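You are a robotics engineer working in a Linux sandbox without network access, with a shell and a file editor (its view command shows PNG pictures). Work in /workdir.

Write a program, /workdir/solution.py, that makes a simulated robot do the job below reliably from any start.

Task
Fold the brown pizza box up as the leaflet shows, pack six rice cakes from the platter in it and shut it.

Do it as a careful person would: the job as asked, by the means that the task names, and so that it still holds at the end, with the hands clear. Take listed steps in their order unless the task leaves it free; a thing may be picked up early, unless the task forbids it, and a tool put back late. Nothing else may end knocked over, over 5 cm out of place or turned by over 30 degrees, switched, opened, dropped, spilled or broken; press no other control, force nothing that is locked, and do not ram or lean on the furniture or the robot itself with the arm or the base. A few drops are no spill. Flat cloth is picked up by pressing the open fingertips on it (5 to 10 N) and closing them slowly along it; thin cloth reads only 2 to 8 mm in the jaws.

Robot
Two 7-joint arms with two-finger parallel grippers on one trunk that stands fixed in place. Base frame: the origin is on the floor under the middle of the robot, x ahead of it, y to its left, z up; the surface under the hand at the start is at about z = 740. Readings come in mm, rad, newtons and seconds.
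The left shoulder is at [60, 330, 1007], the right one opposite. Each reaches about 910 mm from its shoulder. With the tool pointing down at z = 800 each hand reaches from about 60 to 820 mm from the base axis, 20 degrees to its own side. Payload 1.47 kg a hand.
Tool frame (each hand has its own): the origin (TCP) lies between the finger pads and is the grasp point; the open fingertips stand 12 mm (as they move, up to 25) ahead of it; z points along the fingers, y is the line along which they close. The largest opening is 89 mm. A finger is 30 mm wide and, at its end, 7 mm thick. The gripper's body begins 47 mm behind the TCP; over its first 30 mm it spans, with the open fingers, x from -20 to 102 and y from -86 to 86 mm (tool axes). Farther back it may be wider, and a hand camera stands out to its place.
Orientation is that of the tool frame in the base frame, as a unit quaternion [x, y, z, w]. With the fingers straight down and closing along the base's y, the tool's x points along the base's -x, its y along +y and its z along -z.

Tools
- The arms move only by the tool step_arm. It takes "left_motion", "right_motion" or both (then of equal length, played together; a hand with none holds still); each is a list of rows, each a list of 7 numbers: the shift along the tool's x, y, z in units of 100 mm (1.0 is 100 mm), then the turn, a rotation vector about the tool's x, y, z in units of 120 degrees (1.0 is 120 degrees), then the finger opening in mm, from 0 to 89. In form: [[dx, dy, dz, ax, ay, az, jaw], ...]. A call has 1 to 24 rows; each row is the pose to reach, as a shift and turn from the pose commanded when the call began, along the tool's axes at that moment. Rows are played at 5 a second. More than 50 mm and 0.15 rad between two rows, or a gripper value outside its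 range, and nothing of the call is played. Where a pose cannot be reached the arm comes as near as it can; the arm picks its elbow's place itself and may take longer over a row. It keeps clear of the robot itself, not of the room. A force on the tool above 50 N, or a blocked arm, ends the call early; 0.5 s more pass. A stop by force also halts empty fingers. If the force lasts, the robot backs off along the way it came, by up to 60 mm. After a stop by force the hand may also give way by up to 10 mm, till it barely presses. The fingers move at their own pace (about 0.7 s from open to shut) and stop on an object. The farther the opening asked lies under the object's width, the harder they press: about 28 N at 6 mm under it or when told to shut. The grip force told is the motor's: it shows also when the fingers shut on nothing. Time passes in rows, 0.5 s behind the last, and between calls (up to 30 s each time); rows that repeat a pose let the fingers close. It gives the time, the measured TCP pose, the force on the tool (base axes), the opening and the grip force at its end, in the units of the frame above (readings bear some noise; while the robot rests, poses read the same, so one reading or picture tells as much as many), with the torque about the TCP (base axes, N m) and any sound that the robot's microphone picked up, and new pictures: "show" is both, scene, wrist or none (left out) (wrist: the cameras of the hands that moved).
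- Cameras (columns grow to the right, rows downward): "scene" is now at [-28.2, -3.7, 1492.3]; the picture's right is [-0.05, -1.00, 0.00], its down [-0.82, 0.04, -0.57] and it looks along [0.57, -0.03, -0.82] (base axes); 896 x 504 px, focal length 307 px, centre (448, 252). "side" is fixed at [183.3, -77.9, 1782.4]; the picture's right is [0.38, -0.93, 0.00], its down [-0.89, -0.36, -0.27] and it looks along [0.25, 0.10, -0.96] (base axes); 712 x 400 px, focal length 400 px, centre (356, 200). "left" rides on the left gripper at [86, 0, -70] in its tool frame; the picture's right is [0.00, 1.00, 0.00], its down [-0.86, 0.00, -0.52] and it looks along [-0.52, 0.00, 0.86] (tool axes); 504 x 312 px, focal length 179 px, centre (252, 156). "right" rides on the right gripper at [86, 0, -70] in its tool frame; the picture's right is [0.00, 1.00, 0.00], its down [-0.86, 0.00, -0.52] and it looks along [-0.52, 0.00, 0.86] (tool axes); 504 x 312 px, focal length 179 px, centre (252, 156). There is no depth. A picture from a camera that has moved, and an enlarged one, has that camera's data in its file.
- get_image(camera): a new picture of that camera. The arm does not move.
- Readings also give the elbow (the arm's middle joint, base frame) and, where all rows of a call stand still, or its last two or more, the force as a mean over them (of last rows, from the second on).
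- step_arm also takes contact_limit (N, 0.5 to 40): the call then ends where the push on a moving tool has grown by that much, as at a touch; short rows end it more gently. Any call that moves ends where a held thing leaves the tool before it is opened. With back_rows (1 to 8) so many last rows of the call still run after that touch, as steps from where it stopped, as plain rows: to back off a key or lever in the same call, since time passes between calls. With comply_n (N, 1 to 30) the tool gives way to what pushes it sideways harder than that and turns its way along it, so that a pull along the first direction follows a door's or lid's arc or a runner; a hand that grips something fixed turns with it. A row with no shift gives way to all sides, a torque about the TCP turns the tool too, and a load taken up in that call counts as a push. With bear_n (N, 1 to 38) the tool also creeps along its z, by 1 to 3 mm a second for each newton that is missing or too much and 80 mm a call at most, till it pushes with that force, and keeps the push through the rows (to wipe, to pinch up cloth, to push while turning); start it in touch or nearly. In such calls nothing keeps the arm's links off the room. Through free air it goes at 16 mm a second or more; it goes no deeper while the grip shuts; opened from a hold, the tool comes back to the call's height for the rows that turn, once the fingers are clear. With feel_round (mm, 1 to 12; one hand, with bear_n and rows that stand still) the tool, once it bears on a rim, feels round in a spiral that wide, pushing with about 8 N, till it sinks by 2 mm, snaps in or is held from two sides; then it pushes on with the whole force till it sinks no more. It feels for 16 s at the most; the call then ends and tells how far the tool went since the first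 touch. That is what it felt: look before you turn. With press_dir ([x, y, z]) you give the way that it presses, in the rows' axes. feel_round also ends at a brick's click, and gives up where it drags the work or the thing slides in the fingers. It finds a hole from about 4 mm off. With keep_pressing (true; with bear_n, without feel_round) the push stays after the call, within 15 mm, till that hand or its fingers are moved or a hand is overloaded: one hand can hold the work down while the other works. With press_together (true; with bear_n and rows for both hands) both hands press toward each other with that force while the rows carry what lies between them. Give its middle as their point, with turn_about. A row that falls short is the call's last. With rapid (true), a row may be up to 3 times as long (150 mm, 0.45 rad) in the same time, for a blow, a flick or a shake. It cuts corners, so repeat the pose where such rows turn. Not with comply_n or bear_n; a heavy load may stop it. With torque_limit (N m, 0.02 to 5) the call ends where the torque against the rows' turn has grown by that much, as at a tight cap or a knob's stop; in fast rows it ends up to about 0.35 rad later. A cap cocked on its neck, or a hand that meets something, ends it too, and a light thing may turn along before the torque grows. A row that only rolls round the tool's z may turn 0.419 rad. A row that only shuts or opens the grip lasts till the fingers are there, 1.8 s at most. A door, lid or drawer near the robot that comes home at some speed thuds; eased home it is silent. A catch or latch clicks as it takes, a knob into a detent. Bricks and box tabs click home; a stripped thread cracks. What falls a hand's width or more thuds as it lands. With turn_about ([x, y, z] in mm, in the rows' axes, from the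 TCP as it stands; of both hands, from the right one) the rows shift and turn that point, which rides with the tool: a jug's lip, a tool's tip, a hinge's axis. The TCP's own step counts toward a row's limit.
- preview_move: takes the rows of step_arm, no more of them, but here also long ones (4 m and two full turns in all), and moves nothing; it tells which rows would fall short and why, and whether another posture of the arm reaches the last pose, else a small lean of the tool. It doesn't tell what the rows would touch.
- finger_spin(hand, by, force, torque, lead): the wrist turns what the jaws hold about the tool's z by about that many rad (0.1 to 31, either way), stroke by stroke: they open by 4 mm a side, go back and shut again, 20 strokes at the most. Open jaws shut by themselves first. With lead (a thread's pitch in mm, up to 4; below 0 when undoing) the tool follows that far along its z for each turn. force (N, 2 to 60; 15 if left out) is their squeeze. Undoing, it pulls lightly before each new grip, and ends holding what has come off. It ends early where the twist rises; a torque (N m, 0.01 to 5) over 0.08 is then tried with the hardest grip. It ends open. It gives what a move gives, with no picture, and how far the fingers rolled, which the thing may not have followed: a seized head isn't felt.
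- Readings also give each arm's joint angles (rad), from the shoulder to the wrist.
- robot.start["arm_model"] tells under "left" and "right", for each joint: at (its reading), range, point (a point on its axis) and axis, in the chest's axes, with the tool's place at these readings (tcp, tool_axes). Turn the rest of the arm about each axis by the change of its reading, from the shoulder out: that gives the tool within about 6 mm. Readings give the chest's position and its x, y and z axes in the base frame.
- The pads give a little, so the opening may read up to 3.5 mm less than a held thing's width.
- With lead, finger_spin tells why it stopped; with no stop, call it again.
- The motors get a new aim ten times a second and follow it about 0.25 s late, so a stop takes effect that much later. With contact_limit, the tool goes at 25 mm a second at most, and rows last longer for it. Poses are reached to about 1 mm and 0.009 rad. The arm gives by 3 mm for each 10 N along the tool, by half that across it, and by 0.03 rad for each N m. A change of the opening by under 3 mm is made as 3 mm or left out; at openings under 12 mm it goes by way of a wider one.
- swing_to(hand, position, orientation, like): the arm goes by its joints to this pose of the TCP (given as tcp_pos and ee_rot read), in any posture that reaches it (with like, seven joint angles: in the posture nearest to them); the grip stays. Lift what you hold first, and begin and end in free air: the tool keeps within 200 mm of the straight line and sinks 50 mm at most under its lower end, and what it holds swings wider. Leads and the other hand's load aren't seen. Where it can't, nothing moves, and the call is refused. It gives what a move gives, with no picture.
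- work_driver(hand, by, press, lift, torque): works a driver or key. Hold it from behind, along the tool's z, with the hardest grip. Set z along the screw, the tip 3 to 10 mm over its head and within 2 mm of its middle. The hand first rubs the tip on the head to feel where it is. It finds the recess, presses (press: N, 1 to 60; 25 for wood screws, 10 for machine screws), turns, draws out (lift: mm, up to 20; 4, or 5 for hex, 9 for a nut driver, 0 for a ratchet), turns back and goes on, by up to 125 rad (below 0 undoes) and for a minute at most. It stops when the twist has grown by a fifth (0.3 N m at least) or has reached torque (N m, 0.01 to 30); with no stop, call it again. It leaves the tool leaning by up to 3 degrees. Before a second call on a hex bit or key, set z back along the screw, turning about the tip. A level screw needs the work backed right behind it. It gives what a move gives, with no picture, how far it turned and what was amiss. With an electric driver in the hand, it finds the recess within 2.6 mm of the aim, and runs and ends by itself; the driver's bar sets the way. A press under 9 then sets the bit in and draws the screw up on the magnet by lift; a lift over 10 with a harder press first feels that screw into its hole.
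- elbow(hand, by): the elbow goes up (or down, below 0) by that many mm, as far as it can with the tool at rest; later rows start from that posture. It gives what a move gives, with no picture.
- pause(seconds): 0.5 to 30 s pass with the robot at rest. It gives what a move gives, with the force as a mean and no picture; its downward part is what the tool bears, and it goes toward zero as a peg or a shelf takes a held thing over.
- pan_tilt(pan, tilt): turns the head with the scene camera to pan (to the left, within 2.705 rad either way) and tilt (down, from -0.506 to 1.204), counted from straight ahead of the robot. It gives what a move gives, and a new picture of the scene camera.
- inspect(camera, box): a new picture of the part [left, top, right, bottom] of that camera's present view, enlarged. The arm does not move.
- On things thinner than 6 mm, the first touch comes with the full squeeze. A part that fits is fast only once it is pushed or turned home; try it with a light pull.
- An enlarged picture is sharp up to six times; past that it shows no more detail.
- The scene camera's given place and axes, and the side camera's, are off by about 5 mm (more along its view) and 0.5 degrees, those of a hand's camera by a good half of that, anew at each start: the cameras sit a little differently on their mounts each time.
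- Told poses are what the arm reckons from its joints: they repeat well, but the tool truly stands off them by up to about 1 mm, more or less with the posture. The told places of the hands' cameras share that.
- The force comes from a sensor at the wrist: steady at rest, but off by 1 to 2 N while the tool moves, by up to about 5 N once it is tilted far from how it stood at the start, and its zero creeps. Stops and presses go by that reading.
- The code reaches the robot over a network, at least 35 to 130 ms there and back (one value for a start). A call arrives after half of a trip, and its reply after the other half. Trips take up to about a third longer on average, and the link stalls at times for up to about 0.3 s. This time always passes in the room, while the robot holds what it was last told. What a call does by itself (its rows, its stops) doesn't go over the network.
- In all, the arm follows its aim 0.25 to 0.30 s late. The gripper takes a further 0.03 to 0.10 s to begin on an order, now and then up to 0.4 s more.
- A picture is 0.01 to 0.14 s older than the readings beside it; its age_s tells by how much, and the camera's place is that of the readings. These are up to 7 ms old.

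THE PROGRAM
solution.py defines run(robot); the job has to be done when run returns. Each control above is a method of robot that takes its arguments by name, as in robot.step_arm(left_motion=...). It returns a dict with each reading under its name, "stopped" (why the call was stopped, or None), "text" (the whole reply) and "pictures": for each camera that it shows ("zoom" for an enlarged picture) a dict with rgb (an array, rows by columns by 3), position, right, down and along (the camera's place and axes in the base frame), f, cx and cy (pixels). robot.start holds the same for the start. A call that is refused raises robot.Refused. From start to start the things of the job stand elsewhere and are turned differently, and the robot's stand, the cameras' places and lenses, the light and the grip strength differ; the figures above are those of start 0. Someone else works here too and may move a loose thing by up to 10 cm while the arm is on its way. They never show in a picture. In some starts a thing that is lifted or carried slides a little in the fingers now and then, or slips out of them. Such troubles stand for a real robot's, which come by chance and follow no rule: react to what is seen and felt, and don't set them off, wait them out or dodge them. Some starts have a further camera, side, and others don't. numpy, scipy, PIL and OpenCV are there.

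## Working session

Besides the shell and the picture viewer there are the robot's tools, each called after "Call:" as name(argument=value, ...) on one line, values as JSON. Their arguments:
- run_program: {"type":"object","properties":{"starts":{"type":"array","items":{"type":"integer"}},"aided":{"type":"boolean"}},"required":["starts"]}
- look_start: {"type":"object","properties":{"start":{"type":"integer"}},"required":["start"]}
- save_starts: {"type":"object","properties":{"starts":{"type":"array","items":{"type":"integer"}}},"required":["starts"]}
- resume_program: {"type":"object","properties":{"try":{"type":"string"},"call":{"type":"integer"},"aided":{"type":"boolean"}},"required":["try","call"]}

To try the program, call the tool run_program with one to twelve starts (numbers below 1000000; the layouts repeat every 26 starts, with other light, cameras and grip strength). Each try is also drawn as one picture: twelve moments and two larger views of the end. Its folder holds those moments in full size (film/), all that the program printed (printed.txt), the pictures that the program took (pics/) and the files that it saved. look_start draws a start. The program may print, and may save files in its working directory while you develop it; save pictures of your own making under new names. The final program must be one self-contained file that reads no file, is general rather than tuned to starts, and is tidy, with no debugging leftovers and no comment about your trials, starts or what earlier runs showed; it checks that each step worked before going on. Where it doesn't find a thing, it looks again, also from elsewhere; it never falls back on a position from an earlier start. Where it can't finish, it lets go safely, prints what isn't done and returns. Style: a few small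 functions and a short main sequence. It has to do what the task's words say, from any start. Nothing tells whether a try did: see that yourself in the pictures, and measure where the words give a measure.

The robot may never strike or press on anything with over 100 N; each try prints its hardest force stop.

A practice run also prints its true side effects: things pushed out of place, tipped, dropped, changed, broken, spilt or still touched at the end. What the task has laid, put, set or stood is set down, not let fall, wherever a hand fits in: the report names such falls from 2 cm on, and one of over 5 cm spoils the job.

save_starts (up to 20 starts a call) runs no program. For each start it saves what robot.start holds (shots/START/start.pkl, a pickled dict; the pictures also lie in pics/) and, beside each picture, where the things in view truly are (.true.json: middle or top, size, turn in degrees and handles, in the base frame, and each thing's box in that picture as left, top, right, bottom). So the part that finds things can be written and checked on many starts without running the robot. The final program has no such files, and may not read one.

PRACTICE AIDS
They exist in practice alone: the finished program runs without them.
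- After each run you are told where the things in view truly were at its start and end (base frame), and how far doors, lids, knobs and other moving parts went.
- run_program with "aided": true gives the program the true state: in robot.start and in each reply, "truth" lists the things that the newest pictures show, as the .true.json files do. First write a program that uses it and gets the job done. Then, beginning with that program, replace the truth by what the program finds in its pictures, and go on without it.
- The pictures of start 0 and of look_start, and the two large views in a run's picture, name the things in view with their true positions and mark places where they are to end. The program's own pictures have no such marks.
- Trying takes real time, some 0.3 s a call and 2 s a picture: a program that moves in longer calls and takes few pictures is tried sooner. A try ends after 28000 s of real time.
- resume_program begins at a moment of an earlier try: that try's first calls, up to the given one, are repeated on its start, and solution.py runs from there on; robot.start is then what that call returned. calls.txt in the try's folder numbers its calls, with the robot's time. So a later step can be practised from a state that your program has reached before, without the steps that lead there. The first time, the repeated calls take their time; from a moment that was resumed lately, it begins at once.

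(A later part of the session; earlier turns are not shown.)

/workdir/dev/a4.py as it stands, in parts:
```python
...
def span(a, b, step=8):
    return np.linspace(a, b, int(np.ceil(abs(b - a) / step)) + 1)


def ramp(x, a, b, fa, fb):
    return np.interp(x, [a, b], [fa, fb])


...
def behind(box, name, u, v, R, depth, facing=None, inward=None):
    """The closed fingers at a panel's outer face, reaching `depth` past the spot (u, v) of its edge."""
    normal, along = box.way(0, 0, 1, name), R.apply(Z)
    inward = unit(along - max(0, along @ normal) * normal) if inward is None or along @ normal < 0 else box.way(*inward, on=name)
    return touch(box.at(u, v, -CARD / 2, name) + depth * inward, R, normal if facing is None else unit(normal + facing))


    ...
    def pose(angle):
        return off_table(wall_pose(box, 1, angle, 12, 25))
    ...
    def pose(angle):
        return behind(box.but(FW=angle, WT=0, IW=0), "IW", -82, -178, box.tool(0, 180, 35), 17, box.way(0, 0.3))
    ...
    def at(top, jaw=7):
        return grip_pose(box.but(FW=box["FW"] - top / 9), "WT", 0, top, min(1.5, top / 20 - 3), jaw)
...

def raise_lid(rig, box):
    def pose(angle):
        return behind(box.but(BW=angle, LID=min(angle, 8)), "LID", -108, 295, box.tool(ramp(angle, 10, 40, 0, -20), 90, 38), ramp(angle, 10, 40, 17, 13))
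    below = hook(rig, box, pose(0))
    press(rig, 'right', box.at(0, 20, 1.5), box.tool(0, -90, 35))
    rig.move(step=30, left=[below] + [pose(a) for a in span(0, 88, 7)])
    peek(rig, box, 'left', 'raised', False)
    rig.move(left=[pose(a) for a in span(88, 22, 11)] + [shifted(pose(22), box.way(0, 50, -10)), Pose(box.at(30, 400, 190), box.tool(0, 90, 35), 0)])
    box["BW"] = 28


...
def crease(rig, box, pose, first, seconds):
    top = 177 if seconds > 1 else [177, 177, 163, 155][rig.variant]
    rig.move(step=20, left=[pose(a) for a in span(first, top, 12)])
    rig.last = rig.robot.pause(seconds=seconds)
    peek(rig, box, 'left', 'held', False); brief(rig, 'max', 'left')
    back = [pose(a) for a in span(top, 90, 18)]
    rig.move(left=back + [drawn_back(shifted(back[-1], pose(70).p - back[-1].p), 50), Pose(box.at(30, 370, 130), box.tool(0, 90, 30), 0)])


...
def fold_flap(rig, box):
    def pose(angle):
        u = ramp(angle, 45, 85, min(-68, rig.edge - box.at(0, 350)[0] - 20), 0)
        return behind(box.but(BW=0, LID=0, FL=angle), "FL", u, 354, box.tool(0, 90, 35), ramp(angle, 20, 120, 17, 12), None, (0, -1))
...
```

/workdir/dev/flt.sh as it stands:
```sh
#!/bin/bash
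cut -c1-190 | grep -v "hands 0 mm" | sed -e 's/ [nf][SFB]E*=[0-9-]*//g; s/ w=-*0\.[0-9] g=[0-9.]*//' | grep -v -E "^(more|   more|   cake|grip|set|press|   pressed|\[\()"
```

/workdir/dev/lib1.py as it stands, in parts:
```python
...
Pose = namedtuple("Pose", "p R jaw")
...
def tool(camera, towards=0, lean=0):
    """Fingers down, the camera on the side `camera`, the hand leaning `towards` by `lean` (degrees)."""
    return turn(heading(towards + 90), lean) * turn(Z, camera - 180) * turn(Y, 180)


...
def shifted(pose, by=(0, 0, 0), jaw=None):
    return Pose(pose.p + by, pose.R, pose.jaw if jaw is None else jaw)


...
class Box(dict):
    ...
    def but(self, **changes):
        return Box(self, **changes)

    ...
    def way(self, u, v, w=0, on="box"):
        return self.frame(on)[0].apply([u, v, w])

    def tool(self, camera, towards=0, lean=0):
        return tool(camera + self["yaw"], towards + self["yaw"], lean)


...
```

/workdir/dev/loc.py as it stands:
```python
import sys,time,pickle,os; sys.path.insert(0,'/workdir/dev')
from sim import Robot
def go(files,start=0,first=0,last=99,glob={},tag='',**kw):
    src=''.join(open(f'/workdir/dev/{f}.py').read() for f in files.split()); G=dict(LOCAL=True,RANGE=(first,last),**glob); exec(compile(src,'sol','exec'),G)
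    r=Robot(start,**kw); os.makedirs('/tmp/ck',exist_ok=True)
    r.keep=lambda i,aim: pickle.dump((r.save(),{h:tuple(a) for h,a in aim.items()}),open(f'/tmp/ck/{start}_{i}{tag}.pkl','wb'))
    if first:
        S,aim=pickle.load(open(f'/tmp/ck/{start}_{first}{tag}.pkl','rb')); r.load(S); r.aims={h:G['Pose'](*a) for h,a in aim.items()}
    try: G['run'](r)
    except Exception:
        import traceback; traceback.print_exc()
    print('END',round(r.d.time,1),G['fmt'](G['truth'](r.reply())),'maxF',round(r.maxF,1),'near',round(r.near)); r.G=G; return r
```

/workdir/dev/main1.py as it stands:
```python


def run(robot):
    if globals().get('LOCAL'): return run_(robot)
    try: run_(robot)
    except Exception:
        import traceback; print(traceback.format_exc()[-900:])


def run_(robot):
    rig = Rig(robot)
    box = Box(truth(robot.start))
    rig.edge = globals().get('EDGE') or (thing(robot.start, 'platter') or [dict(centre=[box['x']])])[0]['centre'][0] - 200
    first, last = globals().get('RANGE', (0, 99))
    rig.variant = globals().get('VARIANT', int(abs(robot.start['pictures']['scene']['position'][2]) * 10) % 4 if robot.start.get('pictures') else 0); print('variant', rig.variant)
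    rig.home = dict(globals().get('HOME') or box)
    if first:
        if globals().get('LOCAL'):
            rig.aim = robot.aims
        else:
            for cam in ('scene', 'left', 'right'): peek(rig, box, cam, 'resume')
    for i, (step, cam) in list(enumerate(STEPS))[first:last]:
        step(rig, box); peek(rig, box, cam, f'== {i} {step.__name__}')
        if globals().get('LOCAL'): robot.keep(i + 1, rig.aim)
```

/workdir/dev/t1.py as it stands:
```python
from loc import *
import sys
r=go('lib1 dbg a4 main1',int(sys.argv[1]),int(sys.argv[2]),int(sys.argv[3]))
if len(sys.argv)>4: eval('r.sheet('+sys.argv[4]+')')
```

View /workdir/my/s.png

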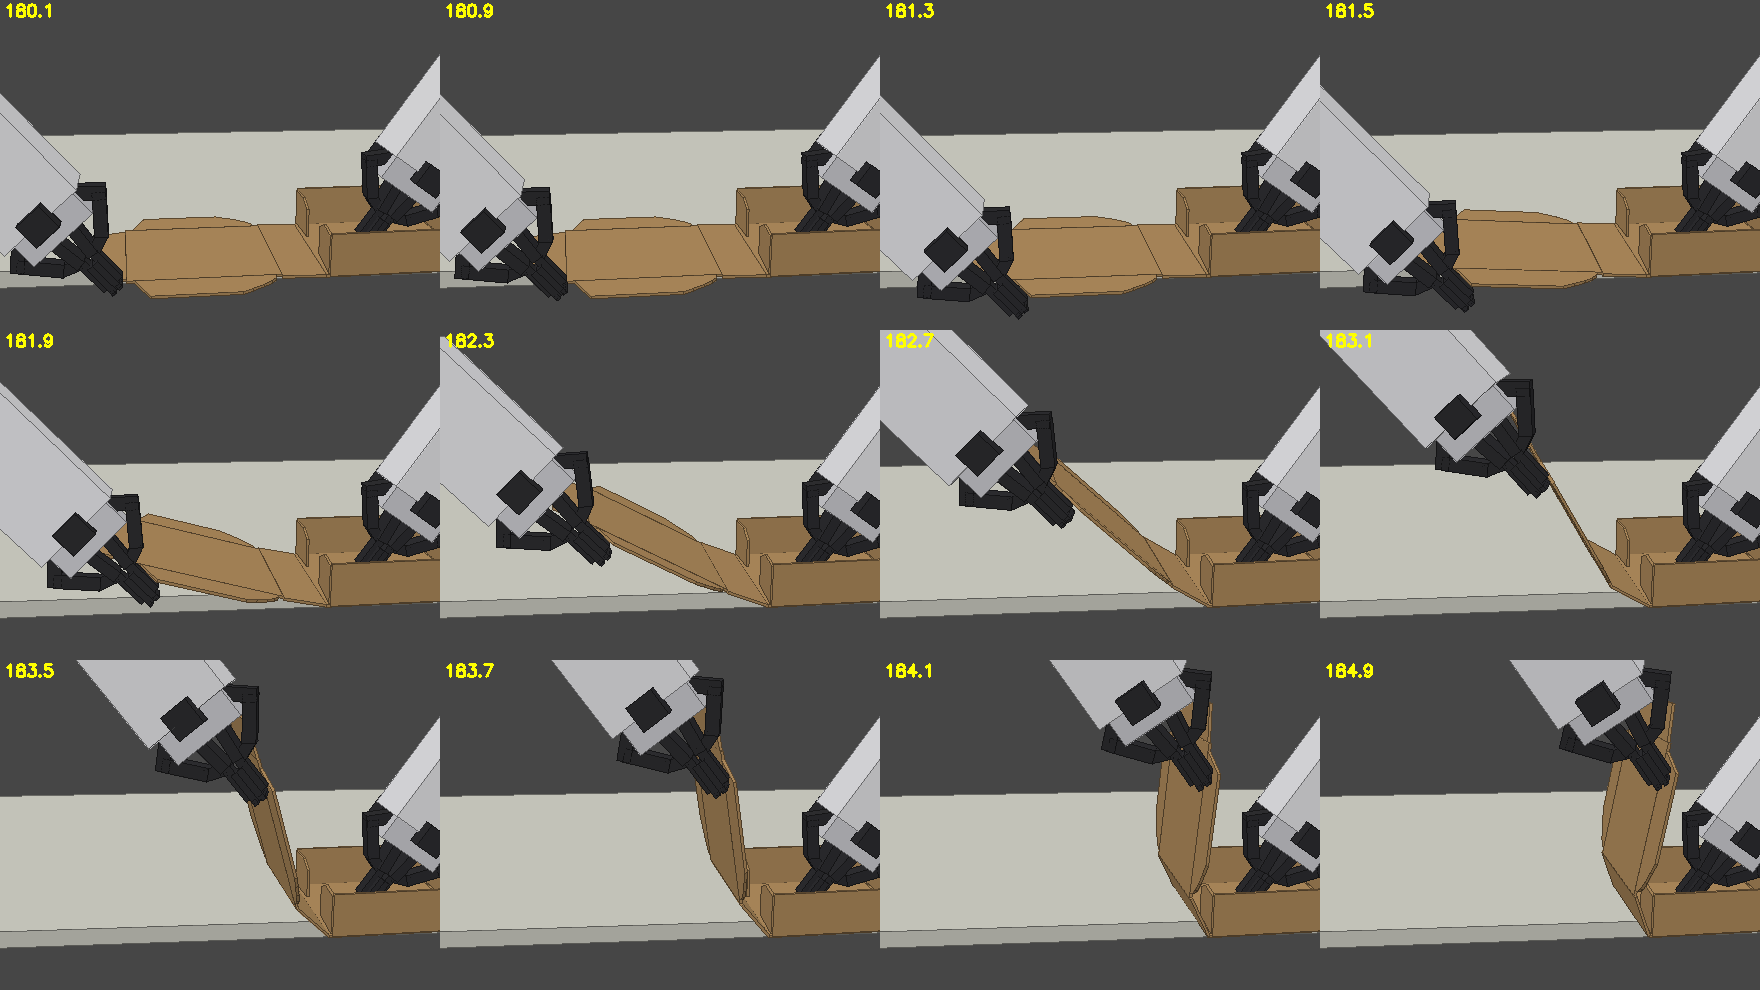

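```bash
cd /workdir/dev; python3 - <<'E'
s=open('a4.py').read()
s=s.replace('''        return behind(box.but(BW=angle, LID=min(angle, 8)), "LID", -108, 295, box.tool(ramp(angle, 10, 40, 0, -20), 90, 38), ramp(angle, 10, 40, 17, 13))
    below''','''        return behind(box.but(BW=angle, LID=min(angle, 9), FL=0), "FL", ramp(angle, 20, 60, flap_corner(rig, box), -20), 354, box.tool(0, 90, 35), 17, None, (0, -1))
    below''')
s=s.replace('''def raise_lid''','''def flap_corner(rig, box):
    return min(-58, rig.edge - box.at(0, 350)[0] - 21)


def raise_lid''')
s=s.replace("min(-68, rig.edge - box.at(0, 350)[0] - 20), 0)","flap_corner(rig, box), 0)")
s=s.replace("[177, 177, 163, 155]","[177, 177, 168, 162]")
s=s.replace("[pose(a) for a in span(88, 22, 11)] + [shifted(pose(22), box.way(0, 50, -10)), Pose(box.at(30, 400, 190)","[pose(a) for a in span(88, 22, 11)] + [shifted(pose(22), box.way(0, 40, -10)), Pose(box.at(30, 400, 190)")
open('a4.py','w').write(s)
s=open('loc.py').read()
open('t3.py','w').write('''from loc import *
import sys
r=go('lib1 dbg a4 main1',int(sys.argv[1]),int(sys.argv[2]),int(sys.argv[3]),glob=dict(VARIANT=int(sys.argv[4])))
''')
E
python3 t3.py 0 11 20 2 2>&1 | ./flt.sh | tail -40 & python3 t3.py 1 11 20 3 2>&1 | ./flt.sh > /tmp/o1; wait; echo; cat /tmp/o1
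```

```text
variant 2
   raised t=185.8: x=342 y=-4 yaw=1.9 FW=89 WT=90 IW=89 BW=77 LID=22
   == 11 raise_lid t=189.8: x=342 y=-4 yaw=2.0 FW=89 WT=90 IW=89 BW=33 LID=6
   forked t=195.9: x=342 y=-4 yaw=2.3 FW=89 WT=90 IW=89 BW=34 LID=6 fW=78 FL=-2
forked l t=195.9 e=[1.5 0.4 0.1] F=[3.7 1.1 0.3] w=7.9 g=5.2 
  [sim 196.3] leftpalm touches FL 0.6 N
   == 12 start_far_wing t=199.7: x=342 y=-4 yaw=2.4 FW=89 WT=90 IW=89 BW=33 LID=7 fW=39
   == 13 lay_lid t=205.2: x=341 y=-3 yaw=2.4 tilt=24 FW=89 WT=90 IW=89 BW=22 LID=2 fW=39
   ready t=207.9: x=341 y=-4 yaw=2.4 tilt=25 FW=89 WT=90 IW=89 BW=22 LID=3 fW=39
   held t=212.3: x=342 y=-4 yaw=2.7 tilt=25 FW=89 WT=90 IW=89 BW=22 LID=3 fW=159
max l t=212.3 e=[2.2 0.6 3.8] F=[5.6 1.5 9.5] 
   == 14 fold_far_wing t=215.1: x=342 y=-4 yaw=2.8 tilt=25 FW=89 WT=90 IW=89 BW=22 LID=3 fW=87
   held t=222.7: x=342 y=-5 yaw=2.6 tilt=25 FW=89 WT=90 IW=89 BW=22 LID=3 nW=159 fW=87
max l t=222.7 e=[-2.6  0.3  4.1] F=[-6.2  0.9 10.3] 
   == 15 fold_near_wing t=225.7: x=342 y=-5 yaw=2.5 tilt=25 FW=89 WT=90 IW=89 BW=22 LID=3 nW=87 fW=87
   held t=240.3: x=343 y=-6 yaw=2.6 tilt=25 FW=89 WT=90 IW=89 BW=22 LID=3 nW=87 fW=87 FL=170
max l t=240.3 e=[-0.1  0.6  3.4] F=[-0.1  1.4  8.5] 
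   == 16 fold_flap t=242.9: x=343 y=-6 yaw=2.6 tilt=25 FW=89 WT=90 IW=89 BW=22 LID=3 nW=87 fW=87 FL=101
   before t=247.7: x=343 y=-7 yaw=2.6 FW=89 WT=90 IW=89 BW=23 LID=6 nW=87 fW=87 FL=101
   == 17 pack t=293.6: x=343 y=-7 yaw=2.6 FW=89 WT=90 IW=89 BW=23 LID=6 nW=87 fW=87 FL=101
   up t=302.3: x=343 y=-7 yaw=2.7 FW=89 WT=96 IW=84 BW=78 LID=22 nW=87 fW=87 FL=101
up l t=302.3 e=[ 0.   0.8 -0.2] F=[-0.1  1.3 -0.4] 
   tuck t=304.6: x=343 y=-7 yaw=2.7 FW=89 WT=96 IW=84 BW=87 LID=43 nW=87 fW=87 FL=101
tuck l t=304.6 e=[0.  0.5 0.6] F=[0.  0.9 1. ] 
   tuck t=306.4: x=343 y=-7 yaw=2.7 FW=89 WT=96 IW=83 BW=91 LID=69 nW=87 fW=87 FL=105
tuck l t=306.4 e=[-0.1  1.   0.9] F=[-0.1  2.2  2. ] 
   tuck t=307.6: x=343 y=-7 yaw=2.7 FW=89 WT=97 IW=83 BW=90 LID=80 nW=88 fW=88 FL=122
tuck l t=307.6 e=[-0.1  1.9  3.1] F=[-0.2  4.6  7.6] 
SOUND 310.0 ['sound: click']
home l t=310.0 e=[-0.   0.2  4.2] F=[-0.   0.7 10.4] ['sound: click']
   home t=310.0: x=343 y=-7 yaw=2.7 FW=89 WT=91 IW=88 BW=90 LID=90 nW=88 fW=88 FL=101
off l t=311.5 e=[-0.   0.  -0.1] F=[0. 0. 0.] 
   off t=311.5: x=343 y=-7 yaw=2.7 FW=89 WT=91 IW=88 BW=90 LID=90 nW=88 fW=88 FL=101
   later t=315.9: x=343 y=-7 yaw=2.7 FW=89 WT=91 IW=88 BW=90 LID=90 nW=88 fW=88 FL=101
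   == 18 shut t=315.9: x=343 y=-7 yaw=2.7 FW=89 WT=91 IW=88 BW=90 LID=90 nW=88 fW=88 FL=101
   == 19 put_back t=321.4: x=342 y=-3 yaw=1.8 FW=89 WT=91 IW=88 BW=90 LID=90 nW=88 fW=88 FL=101
END 321.4 x=342 y=-3 yaw=1.8 FW=89 WT=91 IW=88 BW=90 LID=90 nW=88 fW=88 FL=101 maxF 28.4 near 0

variant 3
   raised t=185.0: x=442 y=-5 yaw=1.9 FW=89 WT=90 IW=89 BW=77 LID=22
   == 11 raise_lid t=189.1: x=442 y=-5 yaw=2.0 FW=89 WT=90 IW=89 BW=33 LID=6
   forked t=195.2: x=442 y=-5 yaw=2.4 FW=89 WT=90 IW=89 BW=34 LID=6 fW=78 FL=-2
forked l t=195.2 e=[1.6 0.5 0.1] F=[3.7 1.1 0.3] w=7.9 g=5.1 
  [sim 195.5] leftpalm touches FL 0.7 N
   == 12 start_far_wing t=198.9: x=442 y=-5 yaw=2.4 FW=89 WT=90 IW=89 BW=33 LID=7 fW=39
   == 13 lay_lid t=204.5: x=441 y=-4 yaw=2.4 tilt=24 FW=89 WT=90 IW=89 BW=22 LID=2 fW=39
   ready t=207.1: x=441 y=-5 yaw=2.4 tilt=25 FW=89 WT=90 IW=89 BW=22 LID=3 fW=39
   held t=211.3: x=442 y=-5 yaw=2.8 tilt=25 FW=89 WT=90 IW=89 BW=22 LID=3 fW=152
max l t=211.3 e=[2.5 0.6 3.7] F=[6.4 1.6 9. ] 
   == 14 fold_far_wing t=214.0: x=442 y=-5 yaw=2.8 tilt=25 FW=89 WT=90 IW=89 BW=22 LID=3 fW=83
   held t=221.5: x=443 y=-6 yaw=2.8 tilt=25 FW=89 WT=90 IW=89 BW=22 LID=3 nW=151 fW=83
max l t=221.5 e=[-2.5  0.5  3.8] F=[-6.3  1.2  9.4] 
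   == 15 fold_near_wing t=224.4: x=442 y=-6 yaw=2.7 tilt=25 FW=89 WT=90 IW=89 BW=22 LID=3 nW=83 fW=83
   held t=232.4: x=443 y=-7 yaw=2.8 tilt=24 FW=89 WT=90 IW=89 BW=22 LID=3 nW=83 fW=83 FL=169
max l t=232.4 e=[-0.1  1.6  3.8] F=[-0.3  4.   9.6] 
   == 16 fold_flap t=235.1: x=443 y=-7 yaw=2.8 tilt=25 FW=89 WT=90 IW=89 BW=22 LID=3 nW=83 fW=83 FL=94
   before t=239.9: x=444 y=-8 yaw=2.8 FW=89 WT=90 IW=89 BW=23 LID=6 nW=83 fW=83 FL=94
   == 17 pack t=285.8: x=444 y=-8 yaw=2.8 FW=89 WT=90 IW=89 BW=23 LID=6 nW=83 fW=83 FL=94
   up t=294.5: x=444 y=-8 yaw=2.8 FW=89 WT=96 IW=84 BW=78 LID=22 nW=83 fW=83 FL=94
up l t=294.5 e=[-0.1  0.7 -0.2] F=[-0.1  1.3 -0.4] 
   tuck t=296.7: x=444 y=-8 yaw=2.8 FW=89 WT=96 IW=83 BW=87 LID=44 nW=83 fW=83 FL=94
tuck l t=296.7 e=[-0.   0.6  0.6] F=[-0.   0.9  1. ] 
   tuck t=298.5: x=443 y=-8 yaw=2.9 FW=89 WT=97 IW=83 BW=91 LID=69 nW=87 fW=87 FL=103
tuck l t=298.5 e=[-0.1  1.8  1.6] F=[-0.2  4.2  3.9] 
   tuck t=299.8: x=443 y=-8 yaw=2.9 FW=89 WT=97 IW=83 BW=90 LID=80 nW=88 fW=88 FL=119
tuck l t=299.8 e=[-0.1  2.2  3.6] F=[-0.3  5.6  8.6] 
SOUND 302.2 ['sound: click']
home l t=302.2 e=[0.  0.2 4.2] F=[-0.   0.7 10.4] ['sound: click']
   home t=302.2: x=443 y=-8 yaw=2.9 FW=89 WT=91 IW=88 BW=90 LID=90 nW=88 fW=88 FL=94
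off l t=303.6 e=[ 0.   0.  -0.1] F=[0. 0. 0.] 
   off t=303.6: x=443 y=-8 yaw=2.9 FW=89 WT=91 IW=88 BW=90 LID=90 nW=88 fW=88 FL=94
   later t=308.1: x=443 y=-8 yaw=2.9 FW=89 WT=91 IW=88 BW=90 LID=90 nW=88 fW=88 FL=94
   == 18 shut t=308.1: x=443 y=-8 yaw=2.9 FW=89 WT=91 IW=88 BW=90 LID=90 nW=88 fW=88 FL=94
   == 19 put_back t=313.5: x=443 y=-4 yaw=2.0 FW=89 WT=91 IW=88 BW=90 LID=90 nW=88 fW=88 FL=94
END 313.6 x=443 y=-4 yaw=2.0 FW=89 WT=91 IW=88 BW=90 LID=90 nW=88 fW=88 FL=94 maxF 28.5 near 0
```

```bash
cd /workdir; cat dev/lib1.py dev/dbg.py dev/a4.py dev/main1.py > solution.py; python3 -m pyflakes solution.py | head
```

```text
python3.13: No module named pyflakes
```

Call:
run_program(starts=[0,1,2,4,6,7,11,13,16,17,24,25], aided=true)

```text
start 0: the program ran to its end; ended at 294 s after 235 calls; force stops 1, the hardest at 50 N; side effects: rice cake is still touched; picture: runs/024_start0/film.png
truly, at the start (base frame, mm): brown pizza box middle [463.0, 117.0, 741.0], turned 0.0 degrees; rice cake middle [500.0, -242.0, 758.0], turned -94.0 degrees; brown pizza box inside top [463.0, 118.0, 743.0], turned 0.0 degrees; rice cake middle [500.0, -168.0, 758.0], turned -94.0 degrees; rice cake middle [575.0, -168.0, 758.0], turned -89.0 degrees; rice cake middle [425.0, -242.0, 758.0], turned -87.0 degrees; rice cake middle [575.0, -242.0, 758.0], turned -89.0 degrees; rice cake middle [425.0, -168.0, 758.0], turned -87.0 degrees; brown pizza box left side middle [352.0, 117.0, 741.0], turned to 0.0 degrees (shut 90.0, open 0.0); platter middle [500.0, -205.0, 746.0], turned -90.0 degrees; brown pizza box left front ear middle [352.0, -1.0, 741.0], turned to -0.0 degrees (shut 90.0, open 0.0); brown pizza box front wall middle [463.0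, 0.0, 741.0], turned to -0.0 degrees (shut 90.0, open 0.0); brown pizza box wall top middle [463.0, -29.0, 741.0], turned to -0.0 degrees (shut 90.0, open 0.0); brown pizza box inner wall middle [463.0, -56.0, 741.0], turned to 0.0 degrees (shut 90.0, open 0.0); brown pizza box left back ear middle [352.0, 233.0, 741.0], turned to 0.0 degrees (shut 90.0, open 0.0); brown pizza box back wall middle [463.0, 233.0, 741.0], turned to -0.0 degrees (shut 90.0, open 0.0)
truly, at the end (base frame, mm): brown pizza box middle [343.0, -5.0, 741.0], turned 2.0 degrees; rice cake middle [294.0, 31.0, 757.0], turned -88.0 degrees; brown pizza box inside top [343.0, -4.0, 743.0], turned 2.0 degrees; rice cake middle [449.0, -209.0, 758.0], turned -86.0 degrees; rice cake middle [575.0, -168.0, 758.0], turned -89.0 degrees; rice cake middle [500.0, -168.0, 758.0], turned -94.0 degrees; rice cake middle [575.0, -242.0, 758.0], turned -89.0 degrees; rice cake middle [500.0, -242.0, 758.0], turned -94.0 degrees; brown pizza box right front ear middle [404.0, -92.0, 767.0], turned to 89.6 degrees (shut 90.0, open 0.0); brown pizza box lid flap middle [333.0, 284.0, 842.0], turned to 96.3 degrees (shut 90.0, open 0.0); platter middle [500.0, -205.0, 746.0], turned -90.0 degrees; brown pizza box wall top middle [346.0, -94.0, 792.0], turned to 82.0 degrees (shut 90.0, open 0.0); brown pizza box front wall middle [346.0, -97.0, 767.0], turned to 89.5 degrees (shut 90.0, open 0.0); brown pizza box inner wall middle [346.0, -90.0, 768.0], turned to 97.1 degrees (shut 90.0, open 0.0); brown pizza box left front ear middle [288.0, -96.0, 767.0], turned to 89.6 degrees (shut 90.0, open 0.0); brown pizza box right side middle [430.0, -2.0, 767.0], turned to 88.8 degrees (shut 90.0, open 0.0)
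truly, parts that move: brown pizza box left side turns from 90 (shut) to 0 (open) degrees: 0 at the start, 0 to 147.4 on the way, 88.8 at the end; brown pizza box left front ear turns from 90 (shut) to 0 (open) degrees: -0 at the start, -31 to 170.6 on the way, 89.6 at the end; brown pizza box front wall turns from 90 (shut) to 0 (open) degrees: -0 at the start, -0 to 90.8 on the way, 89.5 at the end; brown pizza box wall top turns from 90 (shut) to 0 (open) degrees: -0 at the start, -0 to 98.6 on the way, 82 at the end; brown pizza box inner wall turns from 90 (shut) to 0 (open) degrees: 0 at the start, 0 to 107.8 on the way, 97.1 at the end; brown pizza box left back ear turns from 90 (shut) to 0 (open) degrees: 0 at the start, -30.9 to 172 on the way, 92 at the end; brown pizza box back wall turns from 90 (shut) to 0 (open) degrees: -0 at the start, -0 to 85.7 on the way, 22.8 at the end; brown pizza box lid turns from 90 (shut) to 0 (open) degrees: 0 at the start, -1.5 to 0.1 on the way, -1.5 at the end

start 1: the program ran to its end; ended at 376 s after 300 calls; force stops 0; side effects: gift box lid is still touched; picture: runs/024_start1/film.png
truly, at the start (base frame, mm): brown pizza box middle [600.0, 116.0, 741.0], turned 0.0 degrees; rice cake middle [600.0, -168.0, 758.0], turned -94.0 degrees; brown pizza box inside top [600.0, 118.0, 743.0], turned 0.0 degrees; rice cake middle [525.0, -168.0, 758.0], turned -87.0 degrees; rice cake middle [675.0, -168.0, 758.0], turned -89.0 degrees; rice cake middle [675.0, -242.0, 758.0], turned -89.0 degrees; rice cake middle [525.0, -242.0, 758.0], turned -87.0 degrees; rice cake middle [600.0, -242.0, 758.0], turned -94.0 degrees; brown pizza box left side middle [488.0, 116.0, 741.0], turned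 to 0.0 degrees (shut 90.0, open 0.0); brown pizza box left front ear middle [488.0, -1.0, 741.0], turned to -0.0 degrees (shut 90.0, open 0.0); brown pizza box left back ear middle [489.0, 233.0, 741.0], turned to 0.0 degrees (shut 90.0, open 0.0); brown pizza box front wall middle [600.0, 0.0, 741.0], turned to -0.0 degrees (shut 90.0, open 0.0); brown pizza box back wall middle [600.0, 233.0, 741.0], turned to -0.0 degrees (shut 90.0, open 0.0); brown pizza box wall top middle [600.0, -29.0, 741.0], turned to -0.0 degrees (shut 90.0, open 0.0); brown pizza box inner wall middle [600.0, -57.0, 741.0], turned to 0.0 degrees (shut 90.0, open 0.0); brown pizza box left lid wing middle [498.0, 348.0, 741.0], turned to 0.0 degrees (shut 90.0, open 0.0)
truly, at the end (base frame, mm): brown pizza box middle [448.0, -6.0, 741.0], turned 3.0 degrees; rice cake middle [396.0, 29.0, 757.0], turned -87.0 degrees; brown pizza box inside top [447.0, -5.0, 743.0], turned 3.0 degrees; rice cake middle [400.0, -40.0, 757.0], turned -87.0 degrees; rice cake middle [446.0, 32.0, 757.0], turned -87.0 degrees; rice cake middle [450.0, -37.0, 757.0], turned -87.0 degrees; rice cake middle [495.0, 35.0, 757.0], turned -87.0 degrees; rice cake middle [498.0, -35.0, 757.0], turned -87.0 degrees; brown pizza box lid flap middle [445.0, 51.0, 939.0], turned to 102.5 degrees (shut 90.0, open 0.0); brown pizza box lid middle [443.0, 92.0, 866.0], turned to 51.3 degrees (shut 90.0, open 0.0); brown pizza box right lid wing middle [527.0, 76.0, 864.0], turned to 87.7 degrees (shut 90.0, open 0.0); brown pizza box wall top middle [452.0, -95.0, 792.0], turned to 80.9 degrees (shut 90.0, open 0.0); brown pizza box front wall middle [452.0, -98.0, 767.0], turned to 89.5 degrees (shut 90.0, open 0.0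); brown pizza box left lid wing middle [362.0, 68.0, 864.0], turned to 89.5 degrees (shut 90.0, open 0.0); brown pizza box right front ear middle [509.0, -92.0, 767.0], turned to 89.6 degrees (shut 90.0, open 0.0); brown pizza box inner wall middle [451.0, -91.0, 768.0], turned to 98.1 degrees (shut 90.0, open 0.0)
truly, parts that move: brown pizza box left side turns from 90 (shut) to 0 (open) degrees: 0 at the start, 0 to 145.9 on the way, 88.8 at the end; brown pizza box left front ear turns from 90 (shut) to 0 (open) degrees: -0 at the start, -27.1 to 171.8 on the way, 89.6 at the end; brown pizza box left back ear turns from 90 (shut) to 0 (open) degrees: 0 at the start, -27.1 to 171.7 on the way, 94.2 at the end; brown pizza box front wall turns from 90 (shut) to 0 (open) degrees: -0 at the start, -0 to 90.7 on the way, 89.5 at the end; brown pizza box back wall turns from 90 (shut) to 0 (open) degrees: -0 at the start, -0 to 85.6 on the way, 22.6 at the end; brown pizza box wall top turns from 90 (shut) to 0 (open) degrees: -0 at the start, -0 to 98.2 on the way, 80.9 at the end; brown pizza box inner wall turns from 90 (shut) to 0 (open) degrees: 0 at the start, 0 to 108.8 on the way, 98.1 at the end; brown pizza box left lid wing turns from 90 (shut) to 0 (open) degrees: 0 at the start, 0 to 161.8 on the way, 89.5 at the end

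start 2: the program ran to its end; ended at 204 s after 166 calls; force stops 0; side effects: none; picture: runs/024_start2/film.png
truly, at the start (base frame, mm): brown pizza box middle [650.0, 116.0, 741.0], turned 0.0 degrees; rice cake middle [650.0, -168.0, 758.0], turned -94.0 degrees; brown pizza box inside top [650.0, 118.0, 743.0], turned 0.0 degrees; rice cake middle [725.0, -168.0, 758.0], turned -89.0 degrees; rice cake middle [575.0, -168.0, 758.0], turned -87.0 degrees; rice cake middle [575.0, -242.0, 758.0], turned -87.0 degrees; rice cake middle [650.0, -242.0, 758.0], turned -94.0 degrees; rice cake middle [725.0, -242.0, 758.0], turned -89.0 degrees; brown pizza box left side middle [538.0, 116.0, 741.0], turned to 0.0 degrees (shut 90.0, open 0.0); brown pizza box left back ear middle [539.0, 233.0, 741.0], turned to 0.0 degrees (shut 90.0, open 0.0); platter middle [650.0, -205.0, 746.0], turned -90.0 degrees; brown pizza box left front ear middle [538.0, -1.0, 741.0], turned to -0.0 degrees (shut 90.0, open 0.0); steel cup middle [430.0, -620.0, 779.0], turned 0.0 degrees; brown pizza box left lid wing middle [548.0, 348.0, 741.0], turned to 0.0 degrees (shut 90.0, open 0.0); brown pizza box back wall middle [650.0, 233.0, 741.0], turned to -0.0 degrees (shut 90.0, open 0.0); brown pizza box front wall middle [650.0, 0.0, 741.0], turned to -0.0 degrees (shut 90.0, open 0.0)
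truly, at the end (base frame, mm): brown pizza box middle [501.0, 119.0, 741.0], turned 4.0 degrees; rice cake middle [650.0, -168.0, 758.0], turned -94.0 degrees; brown pizza box inside top [501.0, 121.0, 743.0], turned 4.0 degrees; rice cake middle [725.0, -168.0, 758.0], turned -89.0 degrees; rice cake middle [575.0, -168.0, 758.0], turned -87.0 degrees; rice cake middle [575.0, -242.0, 758.0], turned -87.0 degrees; rice cake middle [650.0, -242.0, 758.0], turned -94.0 degrees; rice cake middle [725.0, -242.0, 758.0], turned -89.0 degrees; brown pizza box inner wall middle [509.0, 22.0, 796.0], turned to 50.3 degrees (shut 90.0, open 0.0); brown pizza box wall top middle [511.0, -2.0, 784.0], turned to 56.7 degrees (shut 90.0, open 0.0); brown pizza box right front ear middle [567.0, 35.0, 769.0], turned to 88.7 degrees (shut 90.0, open 0.0); brown pizza box right back ear middle [555.0, 211.0, 768.0], turned to 92.3 degrees (shut 90.0, open 0.0); brown pizza box front wall middle [510.0, 12.0, 761.0], turned to 52.2 degrees (shut 90.0, open 0.0); brown pizza box back wall middle [492.0, 236.0, 742.0], turned to 0.0 degrees (shut 90.0, open 0.0); brown pizza box left front ear middle [449.0, 26.0, 768.0], turned to 88.6 degrees (shut 90.0, open 0.0); brown pizza box left back ear middle [434.0, 203.0, 768.0], turned to 89.0 degrees (shut 90.0, open 0.0)
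truly, parts that move: brown pizza box left side turns from 90 (shut) to 0 (open) degrees: 0 at the start, 0 to 145.5 on the way, 86.2 at the end; brown pizza box left back ear turns from 90 (shut) to 0 (open) degrees: 0 at the start, -25.9 to 170.8 on the way, 89 at the end; brown pizza box left front ear turns from 90 (shut) to 0 (open) degrees: -0 at the start, -25.9 to 171.5 on the way, 88.6 at the end; brown pizza box left lid wing turns from 90 (shut) to 0 (open) degrees: 0 at the start, 0 to 0 on the way, 0 at the end; brown pizza box back wall turns from 90 (shut) to 0 (open) degrees: -0 at the start, -0.1 to 13.9 on the way, 0 at the end; brown pizza box front wall turns from 90 (shut) to 0 (open) degrees: -0 at the start, -0 to 90.8 on the way, 52.2 at the end; brown pizza box lid turns from 90 (shut) to 0 (open) degrees: 0 at the start, 0 to 0 on the way, -0 at the end; brown pizza box right lid wing turns from 90 (shut) to 0 (open) degrees: 0 at the start, 0 to 1.3 on the way, 1.3 at the end

start 4: the program ran to its end; ended at 360 s after 302 calls; force stops 0; side effects: gift box lid is still touched; picture: runs/024_start4/film.png
truly, at the start (base frame, mm): brown pizza box middle [600.0, 116.0, 741.0], turned 0.0 degrees; rice cake middle [675.0, -242.0, 758.0], turned -89.0 degrees; brown pizza box inside top [600.0, 118.0, 743.0], turned 0.0 degrees; rice cake middle [600.0, -168.0, 758.0], turned -94.0 degrees; rice cake middle [525.0, -242.0, 758.0], turned -87.0 degrees; rice cake middle [675.0, -168.0, 758.0], turned -89.0 degrees; rice cake middle [525.0, -168.0, 758.0], turned -87.0 degrees; rice cake middle [600.0, -242.0, 758.0], turned -94.0 degrees; brown pizza box left side middle [488.0, 116.0, 741.0], turned to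 0.0 degrees (shut 90.0, open 0.0); brown pizza box left back ear middle [489.0, 233.0, 741.0], turned to 0.0 degrees (shut 90.0, open 0.0); brown pizza box back wall middle [600.0, 233.0, 741.0], turned to -0.0 degrees (shut 90.0, open 0.0); brown pizza box left front ear middle [488.0, -1.0, 741.0], turned to -0.0 degrees (shut 90.0, open 0.0); brown pizza box left lid wing middle [498.0, 348.0, 741.0], turned to 0.0 degrees (shut 90.0, open 0.0); brown pizza box front wall middle [600.0, 0.0, 741.0], turned to -0.0 degrees (shut 90.0, open 0.0); brown pizza box lid middle [600.0, 345.0, 741.0], turned to 0.0 degrees (shut 90.0, open 0.0); brown pizza box wall top middle [600.0, -29.0, 741.0], turned to -0.0 degrees (shut 90.0, open 0.0)
truly, at the end (base frame, mm): brown pizza box middle [444.0, -7.0, 741.0], turned 2.0 degrees; rice cake middle [393.0, 29.0, 757.0], turned -88.0 degrees; brown pizza box inside top [444.0, -5.0, 743.0], turned 2.0 degrees; rice cake middle [395.0, -41.0, 757.0], turned -88.0 degrees; rice cake middle [442.0, 30.0, 757.0], turned -88.0 degrees; rice cake middle [491.0, 34.0, 757.0], turned -88.0 degrees; rice cake middle [493.0, -37.0, 757.0], turned -88.0 degrees; rice cake middle [593.0, -235.0, 758.0], turned -94.0 degrees; brown pizza box lid flap middle [442.0, 47.0, 941.0], turned to 96.4 degrees (shut 90.0, open 0.0); brown pizza box lid middle [440.0, 90.0, 866.0], turned to 51.4 degrees (shut 90.0, open 0.0); brown pizza box right lid wing middle [521.0, 73.0, 863.0], turned to 95.1 degrees (shut 90.0, open 0.0); brown pizza box wall top middle [447.0, -95.0, 792.0], turned to 84.9 degrees (shut 90.0, open 0.0); brown pizza box front wall middle [447.0, -98.0, 767.0], turned to 89.4 degrees (shut 90.0, open 0.0); brown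 pizza box left lid wing middle [361.0, 67.0, 863.0], turned to 94.8 degrees (shut 90.0, open 0.0); brown pizza box right front ear middle [504.0, -93.0, 767.0], turned to 89.6 degrees (shut 90.0, open 0.0); brown pizza box inner wall middle [447.0, -91.0, 767.0], turned to 94.2 degrees (shut 90.0, open 0.0)
truly, parts that move: brown pizza box left side turns from 90 (shut) to 0 (open) degrees: 0 at the start, 0 to 145.6 on the way, 88.8 at the end; brown pizza box left back ear turns from 90 (shut) to 0 (open) degrees: 0 at the start, -26.4 to 170.9 on the way, 88.7 at the end; brown pizza box back wall turns from 90 (shut) to 0 (open) degrees: -0 at the start, -0 to 85.4 on the way, 22.2 at the end; brown pizza box left front ear turns from 90 (shut) to 0 (open) degrees: -0 at the start, -26.4 to 172 on the way, 89.6 at the end; brown pizza box left lid wing turns from 90 (shut) to 0 (open) degrees: 0 at the start, 0 to 172 on the way, 94.8 at the end; brown pizza box front wall turns from 90 (shut) to 0 (open) degrees: -0 at the start, -0 to 90.7 on the way, 89.4 at the end; brown pizza box lid turns from 90 (shut) to 0 (open) degrees: 0 at the start, -1.6 to 90.2 on the way, 51.4 at the end; brown pizza box wall top turns from 90 (shut) to 0 (open) degrees: -0 at the start, -0 to 98.3 on the way, 84.9 at the end

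start 6: the program ran to its end; ended at 390 s after 300 calls; force stops 0; side effects: gift box lid is still touched; picture: runs/024_start6/film.png
truly, at the start (base frame, mm): brown pizza box middle [600.0, 116.0, 741.0], turned 0.0 degrees; rice cake middle [675.0, -242.0, 758.0], turned -89.0 degrees; brown pizza box inside top [600.0, 118.0, 743.0], turned 0.0 degrees; rice cake middle [600.0, -168.0, 758.0], turned -94.0 degrees; rice cake middle [675.0, -168.0, 758.0], turned -89.0 degrees; rice cake middle [525.0, -168.0, 758.0], turned -87.0 degrees; rice cake middle [525.0, -242.0, 758.0], turned -87.0 degrees; rice cake middle [600.0, -242.0, 758.0], turned -94.0 degrees; brown pizza box left front ear middle [488.0, -1.0, 741.0], turned to -0.0 degrees (shut 90.0, open 0.0); brown pizza box left side middle [488.0, 116.0, 741.0], turned to 0.0 degrees (shut 90.0, open 0.0); brown pizza box left back ear middle [489.0, 233.0, 741.0], turned to 0.0 degrees (shut 90.0, open 0.0); platter middle [600.0, -205.0, 746.0], turned -90.0 degrees; brown pizza box front wall middle [600.0, 0.0, 741.0], turned to -0.0 degrees (shut 90.0, open 0.0); brown pizza box wall top middle [600.0, -29.0, 741.0], turned to -0.0 degrees (shut 90.0, open 0.0); brown pizza box inner wall middle [600.0, -57.0, 741.0], turned to 0.0 degrees (shut 90.0, open 0.0); brown pizza box back wall middle [600.0, 233.0, 741.0], turned to -0.0 degrees (shut 90.0, open 0.0)
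truly, at the end (base frame, mm): brown pizza box middle [450.0, -6.0, 741.0], turned 4.0 degrees; rice cake middle [399.0, 28.0, 757.0], turned -86.0 degrees; brown pizza box inside top [450.0, -5.0, 743.0], turned 4.0 degrees; rice cake middle [402.0, -42.0, 757.0], turned -86.0 degrees; rice cake middle [448.0, 32.0, 757.0], turned -86.0 degrees; rice cake middle [601.0, -234.0, 758.0], turned -93.0 degrees; rice cake middle [496.0, 35.0, 757.0], turned -86.0 degrees; rice cake middle [501.0, -35.0, 757.0], turned -86.0 degrees; brown pizza box lid flap middle [446.0, 49.0, 939.0], turned to 102.5 degrees (shut 90.0, open 0.0); brown pizza box lid middle [444.0, 90.0, 865.0], turned to 51.7 degrees (shut 90.0, open 0.0); brown pizza box right lid wing middle [528.0, 76.0, 863.0], turned to 86.4 degrees (shut 90.0, open 0.0); brown pizza box wall top middle [455.0, -95.0, 792.0], turned to 86.5 degrees (shut 90.0, open 0.0); brown pizza box front wall middle [455.0, -98.0, 767.0], turned to 89.4 degrees (shut 90.0, open 0.0); brown pizza box right front ear middle [513.0, -91.0, 767.0], turned to 89.6 degrees (shut 90.0, open 0.0); brown pizza box left lid wing middle [363.0, 66.0, 863.0], turned to 88.7 degrees (shut 90.0, open 0.0); brown pizza box inner wall middle [455.0, -91.0, 767.0], turned to 92.6 degrees (shut 90.0, open 0.0)
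truly, parts that move: brown pizza box left front ear turns from 90 (shut) to 0 (open) degrees: -0 at the start, -27.3 to 171.4 on the way, 89.6 at the end; brown pizza box left side turns from 90 (shut) to 0 (open) degrees: 0 at the start, 0 to 146 on the way, 88.8 at the end; brown pizza box left back ear turns from 90 (shut) to 0 (open) degrees: 0 at the start, -27.2 to 170.8 on the way, 89.8 at the end; brown pizza box front wall turns from 90 (shut) to 0 (open) degrees: -0 at the start, -0 to 90.8 on the way, 89.4 at the end; brown pizza box wall top turns from 90 (shut) to 0 (open) degrees: -0 at the start, -0 to 98.5 on the way, 86.5 at the end; brown pizza box inner wall turns from 90 (shut) to 0 (open) degrees: 0 at the start, -0.6 to 109.1 on the way, 92.6 at the end; brown pizza box back wall turns from 90 (shut) to 0 (open) degrees: -0 at the start, -0.1 to 86 on the way, 22.9 at the end; brown pizza box lid turns from 90 (shut) to 0 (open) degrees: 0 at the start, -1.6 to 90.5 on the way, 51.7 at the end

start 7: the program ran to its end; ended at 103 s after 65 calls; force stops 1, the hardest at 50 N; side effects: gift box is still touched; gift box left back ear is still touched; picture: runs/024_start7/film.png
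truly, at the start (base frame, mm): brown pizza box middle [500.0, 116.0, 741.0], turned 0.0 degrees; rice cake middle [425.0, -168.0, 758.0], turned -87.0 degrees; brown pizza box inside top [500.0, 118.0, 743.0], turned 0.0 degrees; rice cake middle [575.0, -168.0, 758.0], turned -89.0 degrees; rice cake middle [500.0, -168.0, 758.0], turned -94.0 degrees; rice cake middle [575.0, -242.0, 758.0], turned -89.0 degrees; rice cake middle [425.0, -242.0, 758.0], turned -87.0 degrees; rice cake middle [500.0, -242.0, 758.0], turned -94.0 degrees; brown pizza box front wall middle [500.0, 0.0, 741.0], turned to -0.0 degrees (shut 90.0, open 0.0); brown pizza box left side middle [388.0, 116.0, 741.0], turned to 0.0 degrees (shut 90.0, open 0.0); brown pizza box left front ear middle [388.0, -1.0, 741.0], turned to -0.0 degrees (shut 90.0, open 0.0); brown pizza box wall top middle [500.0, -29.0, 741.0], turned to -0.0 degrees (shut 90.0, open 0.0); brown pizza box inner wall middle [500.0, -57.0, 741.0], turned to 0.0 degrees (shut 90.0, open 0.0); brown pizza box right side middle [612.0, 116.0, 741.0], turned to 0.0 degrees (shut 90.0, open 0.0); brown pizza box right front ear middle [612.0, -1.0, 741.0], turned to -0.0 degrees (shut 90.0, open 0.0); brown pizza box back wall middle [500.0, 233.0, 741.0], turned to -0.0 degrees (shut 90.0, open 0.0)
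truly, at the end (base frame, mm): brown pizza box middle [381.0, 99.0, 742.0], turned -7.0 degrees; rice cake middle [425.0, -168.0, 758.0], turned -87.0 degrees; brown pizza box inside top [381.0, 101.0, 743.0], turned -7.0 degrees; rice cake middle [575.0, -168.0, 758.0], turned -89.0 degrees; rice cake middle [500.0, -168.0, 758.0], turned -94.0 degrees; rice cake middle [575.0, -242.0, 758.0], turned -89.0 degrees; rice cake middle [425.0, -242.0, 758.0], turned -87.0 degrees; rice cake middle [500.0, -242.0, 758.0], turned -94.0 degrees; brown pizza box left back ear middle [316.0, 224.0, 766.0], turned to 9.2 degrees (shut 90.0, open 0.0); brown pizza box front wall middle [366.0, -17.0, 742.0], turned to 0.9 degrees (shut 90.0, open 0.0); brown pizza box left side middle [298.0, 109.0, 767.0], turned to 95.8 degrees (shut 90.0, open 0.0); brown pizza box right side middle [469.0, 88.0, 767.0], turned to 84.4 degrees (shut 90.0, open 0.0); brown pizza box wall top middle [363.0, -45.0, 742.0], turned to -0.0 degrees (shut 90.0, open 0.0); brown pizza box back wall middle [396.0, 215.0, 741.0], turned to -0.0 degrees (shut 90.0, open 0.0); brown pizza box left front ear middle [277.0, -6.0, 767.0], turned to -12.7 degrees (shut 90.0, open 0.0); brown pizza box right front ear middle [461.0, -29.0, 766.0], turned to -12.5 degrees (shut 90.0, open 0.0)
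truly, parts that move: brown pizza box front wall turns from 90 (shut) to 0 (open) degrees: -0 at the start, -0 to 1.2 on the way, 0.9 at the end; brown pizza box left side turns from 90 (shut) to 0 (open) degrees: 0 at the start, 0 to 146.7 on the way, 95.8 at the end; brown pizza box left front ear turns from 90 (shut) to 0 (open) degrees: -0 at the start, -27.9 to -0 on the way, -12.7 at the end; brown pizza box wall top turns from 90 (shut) to 0 (open) degrees: -0 at the start, -0 to -0 on the way, -0 at the end; brown pizza box inner wall turns from 90 (shut) to 0 (open) degrees: 0 at the start, 0 to 0 on the way, -0 at the end; brown pizza box right side turns from 90 (shut) to 0 (open) degrees: 0 at the start, 0 to 146.7 on the way, 84.4 at the end; brown pizza box right front ear turns from 90 (shut) to 0 (open) degrees: -0 at the start, -27.9 to 0.6 on the way, -12.5 at the end; brown pizza box back wall turns from 90 (shut) to 0 (open) degrees: -0 at the start, -0 to 13.9 on the way, -0 at the end

start 11: the program ran to its end; ended at 346 s after 290 calls; force stops 0; side effects: gift box lid is still touched; picture: runs/024_start11/film.png
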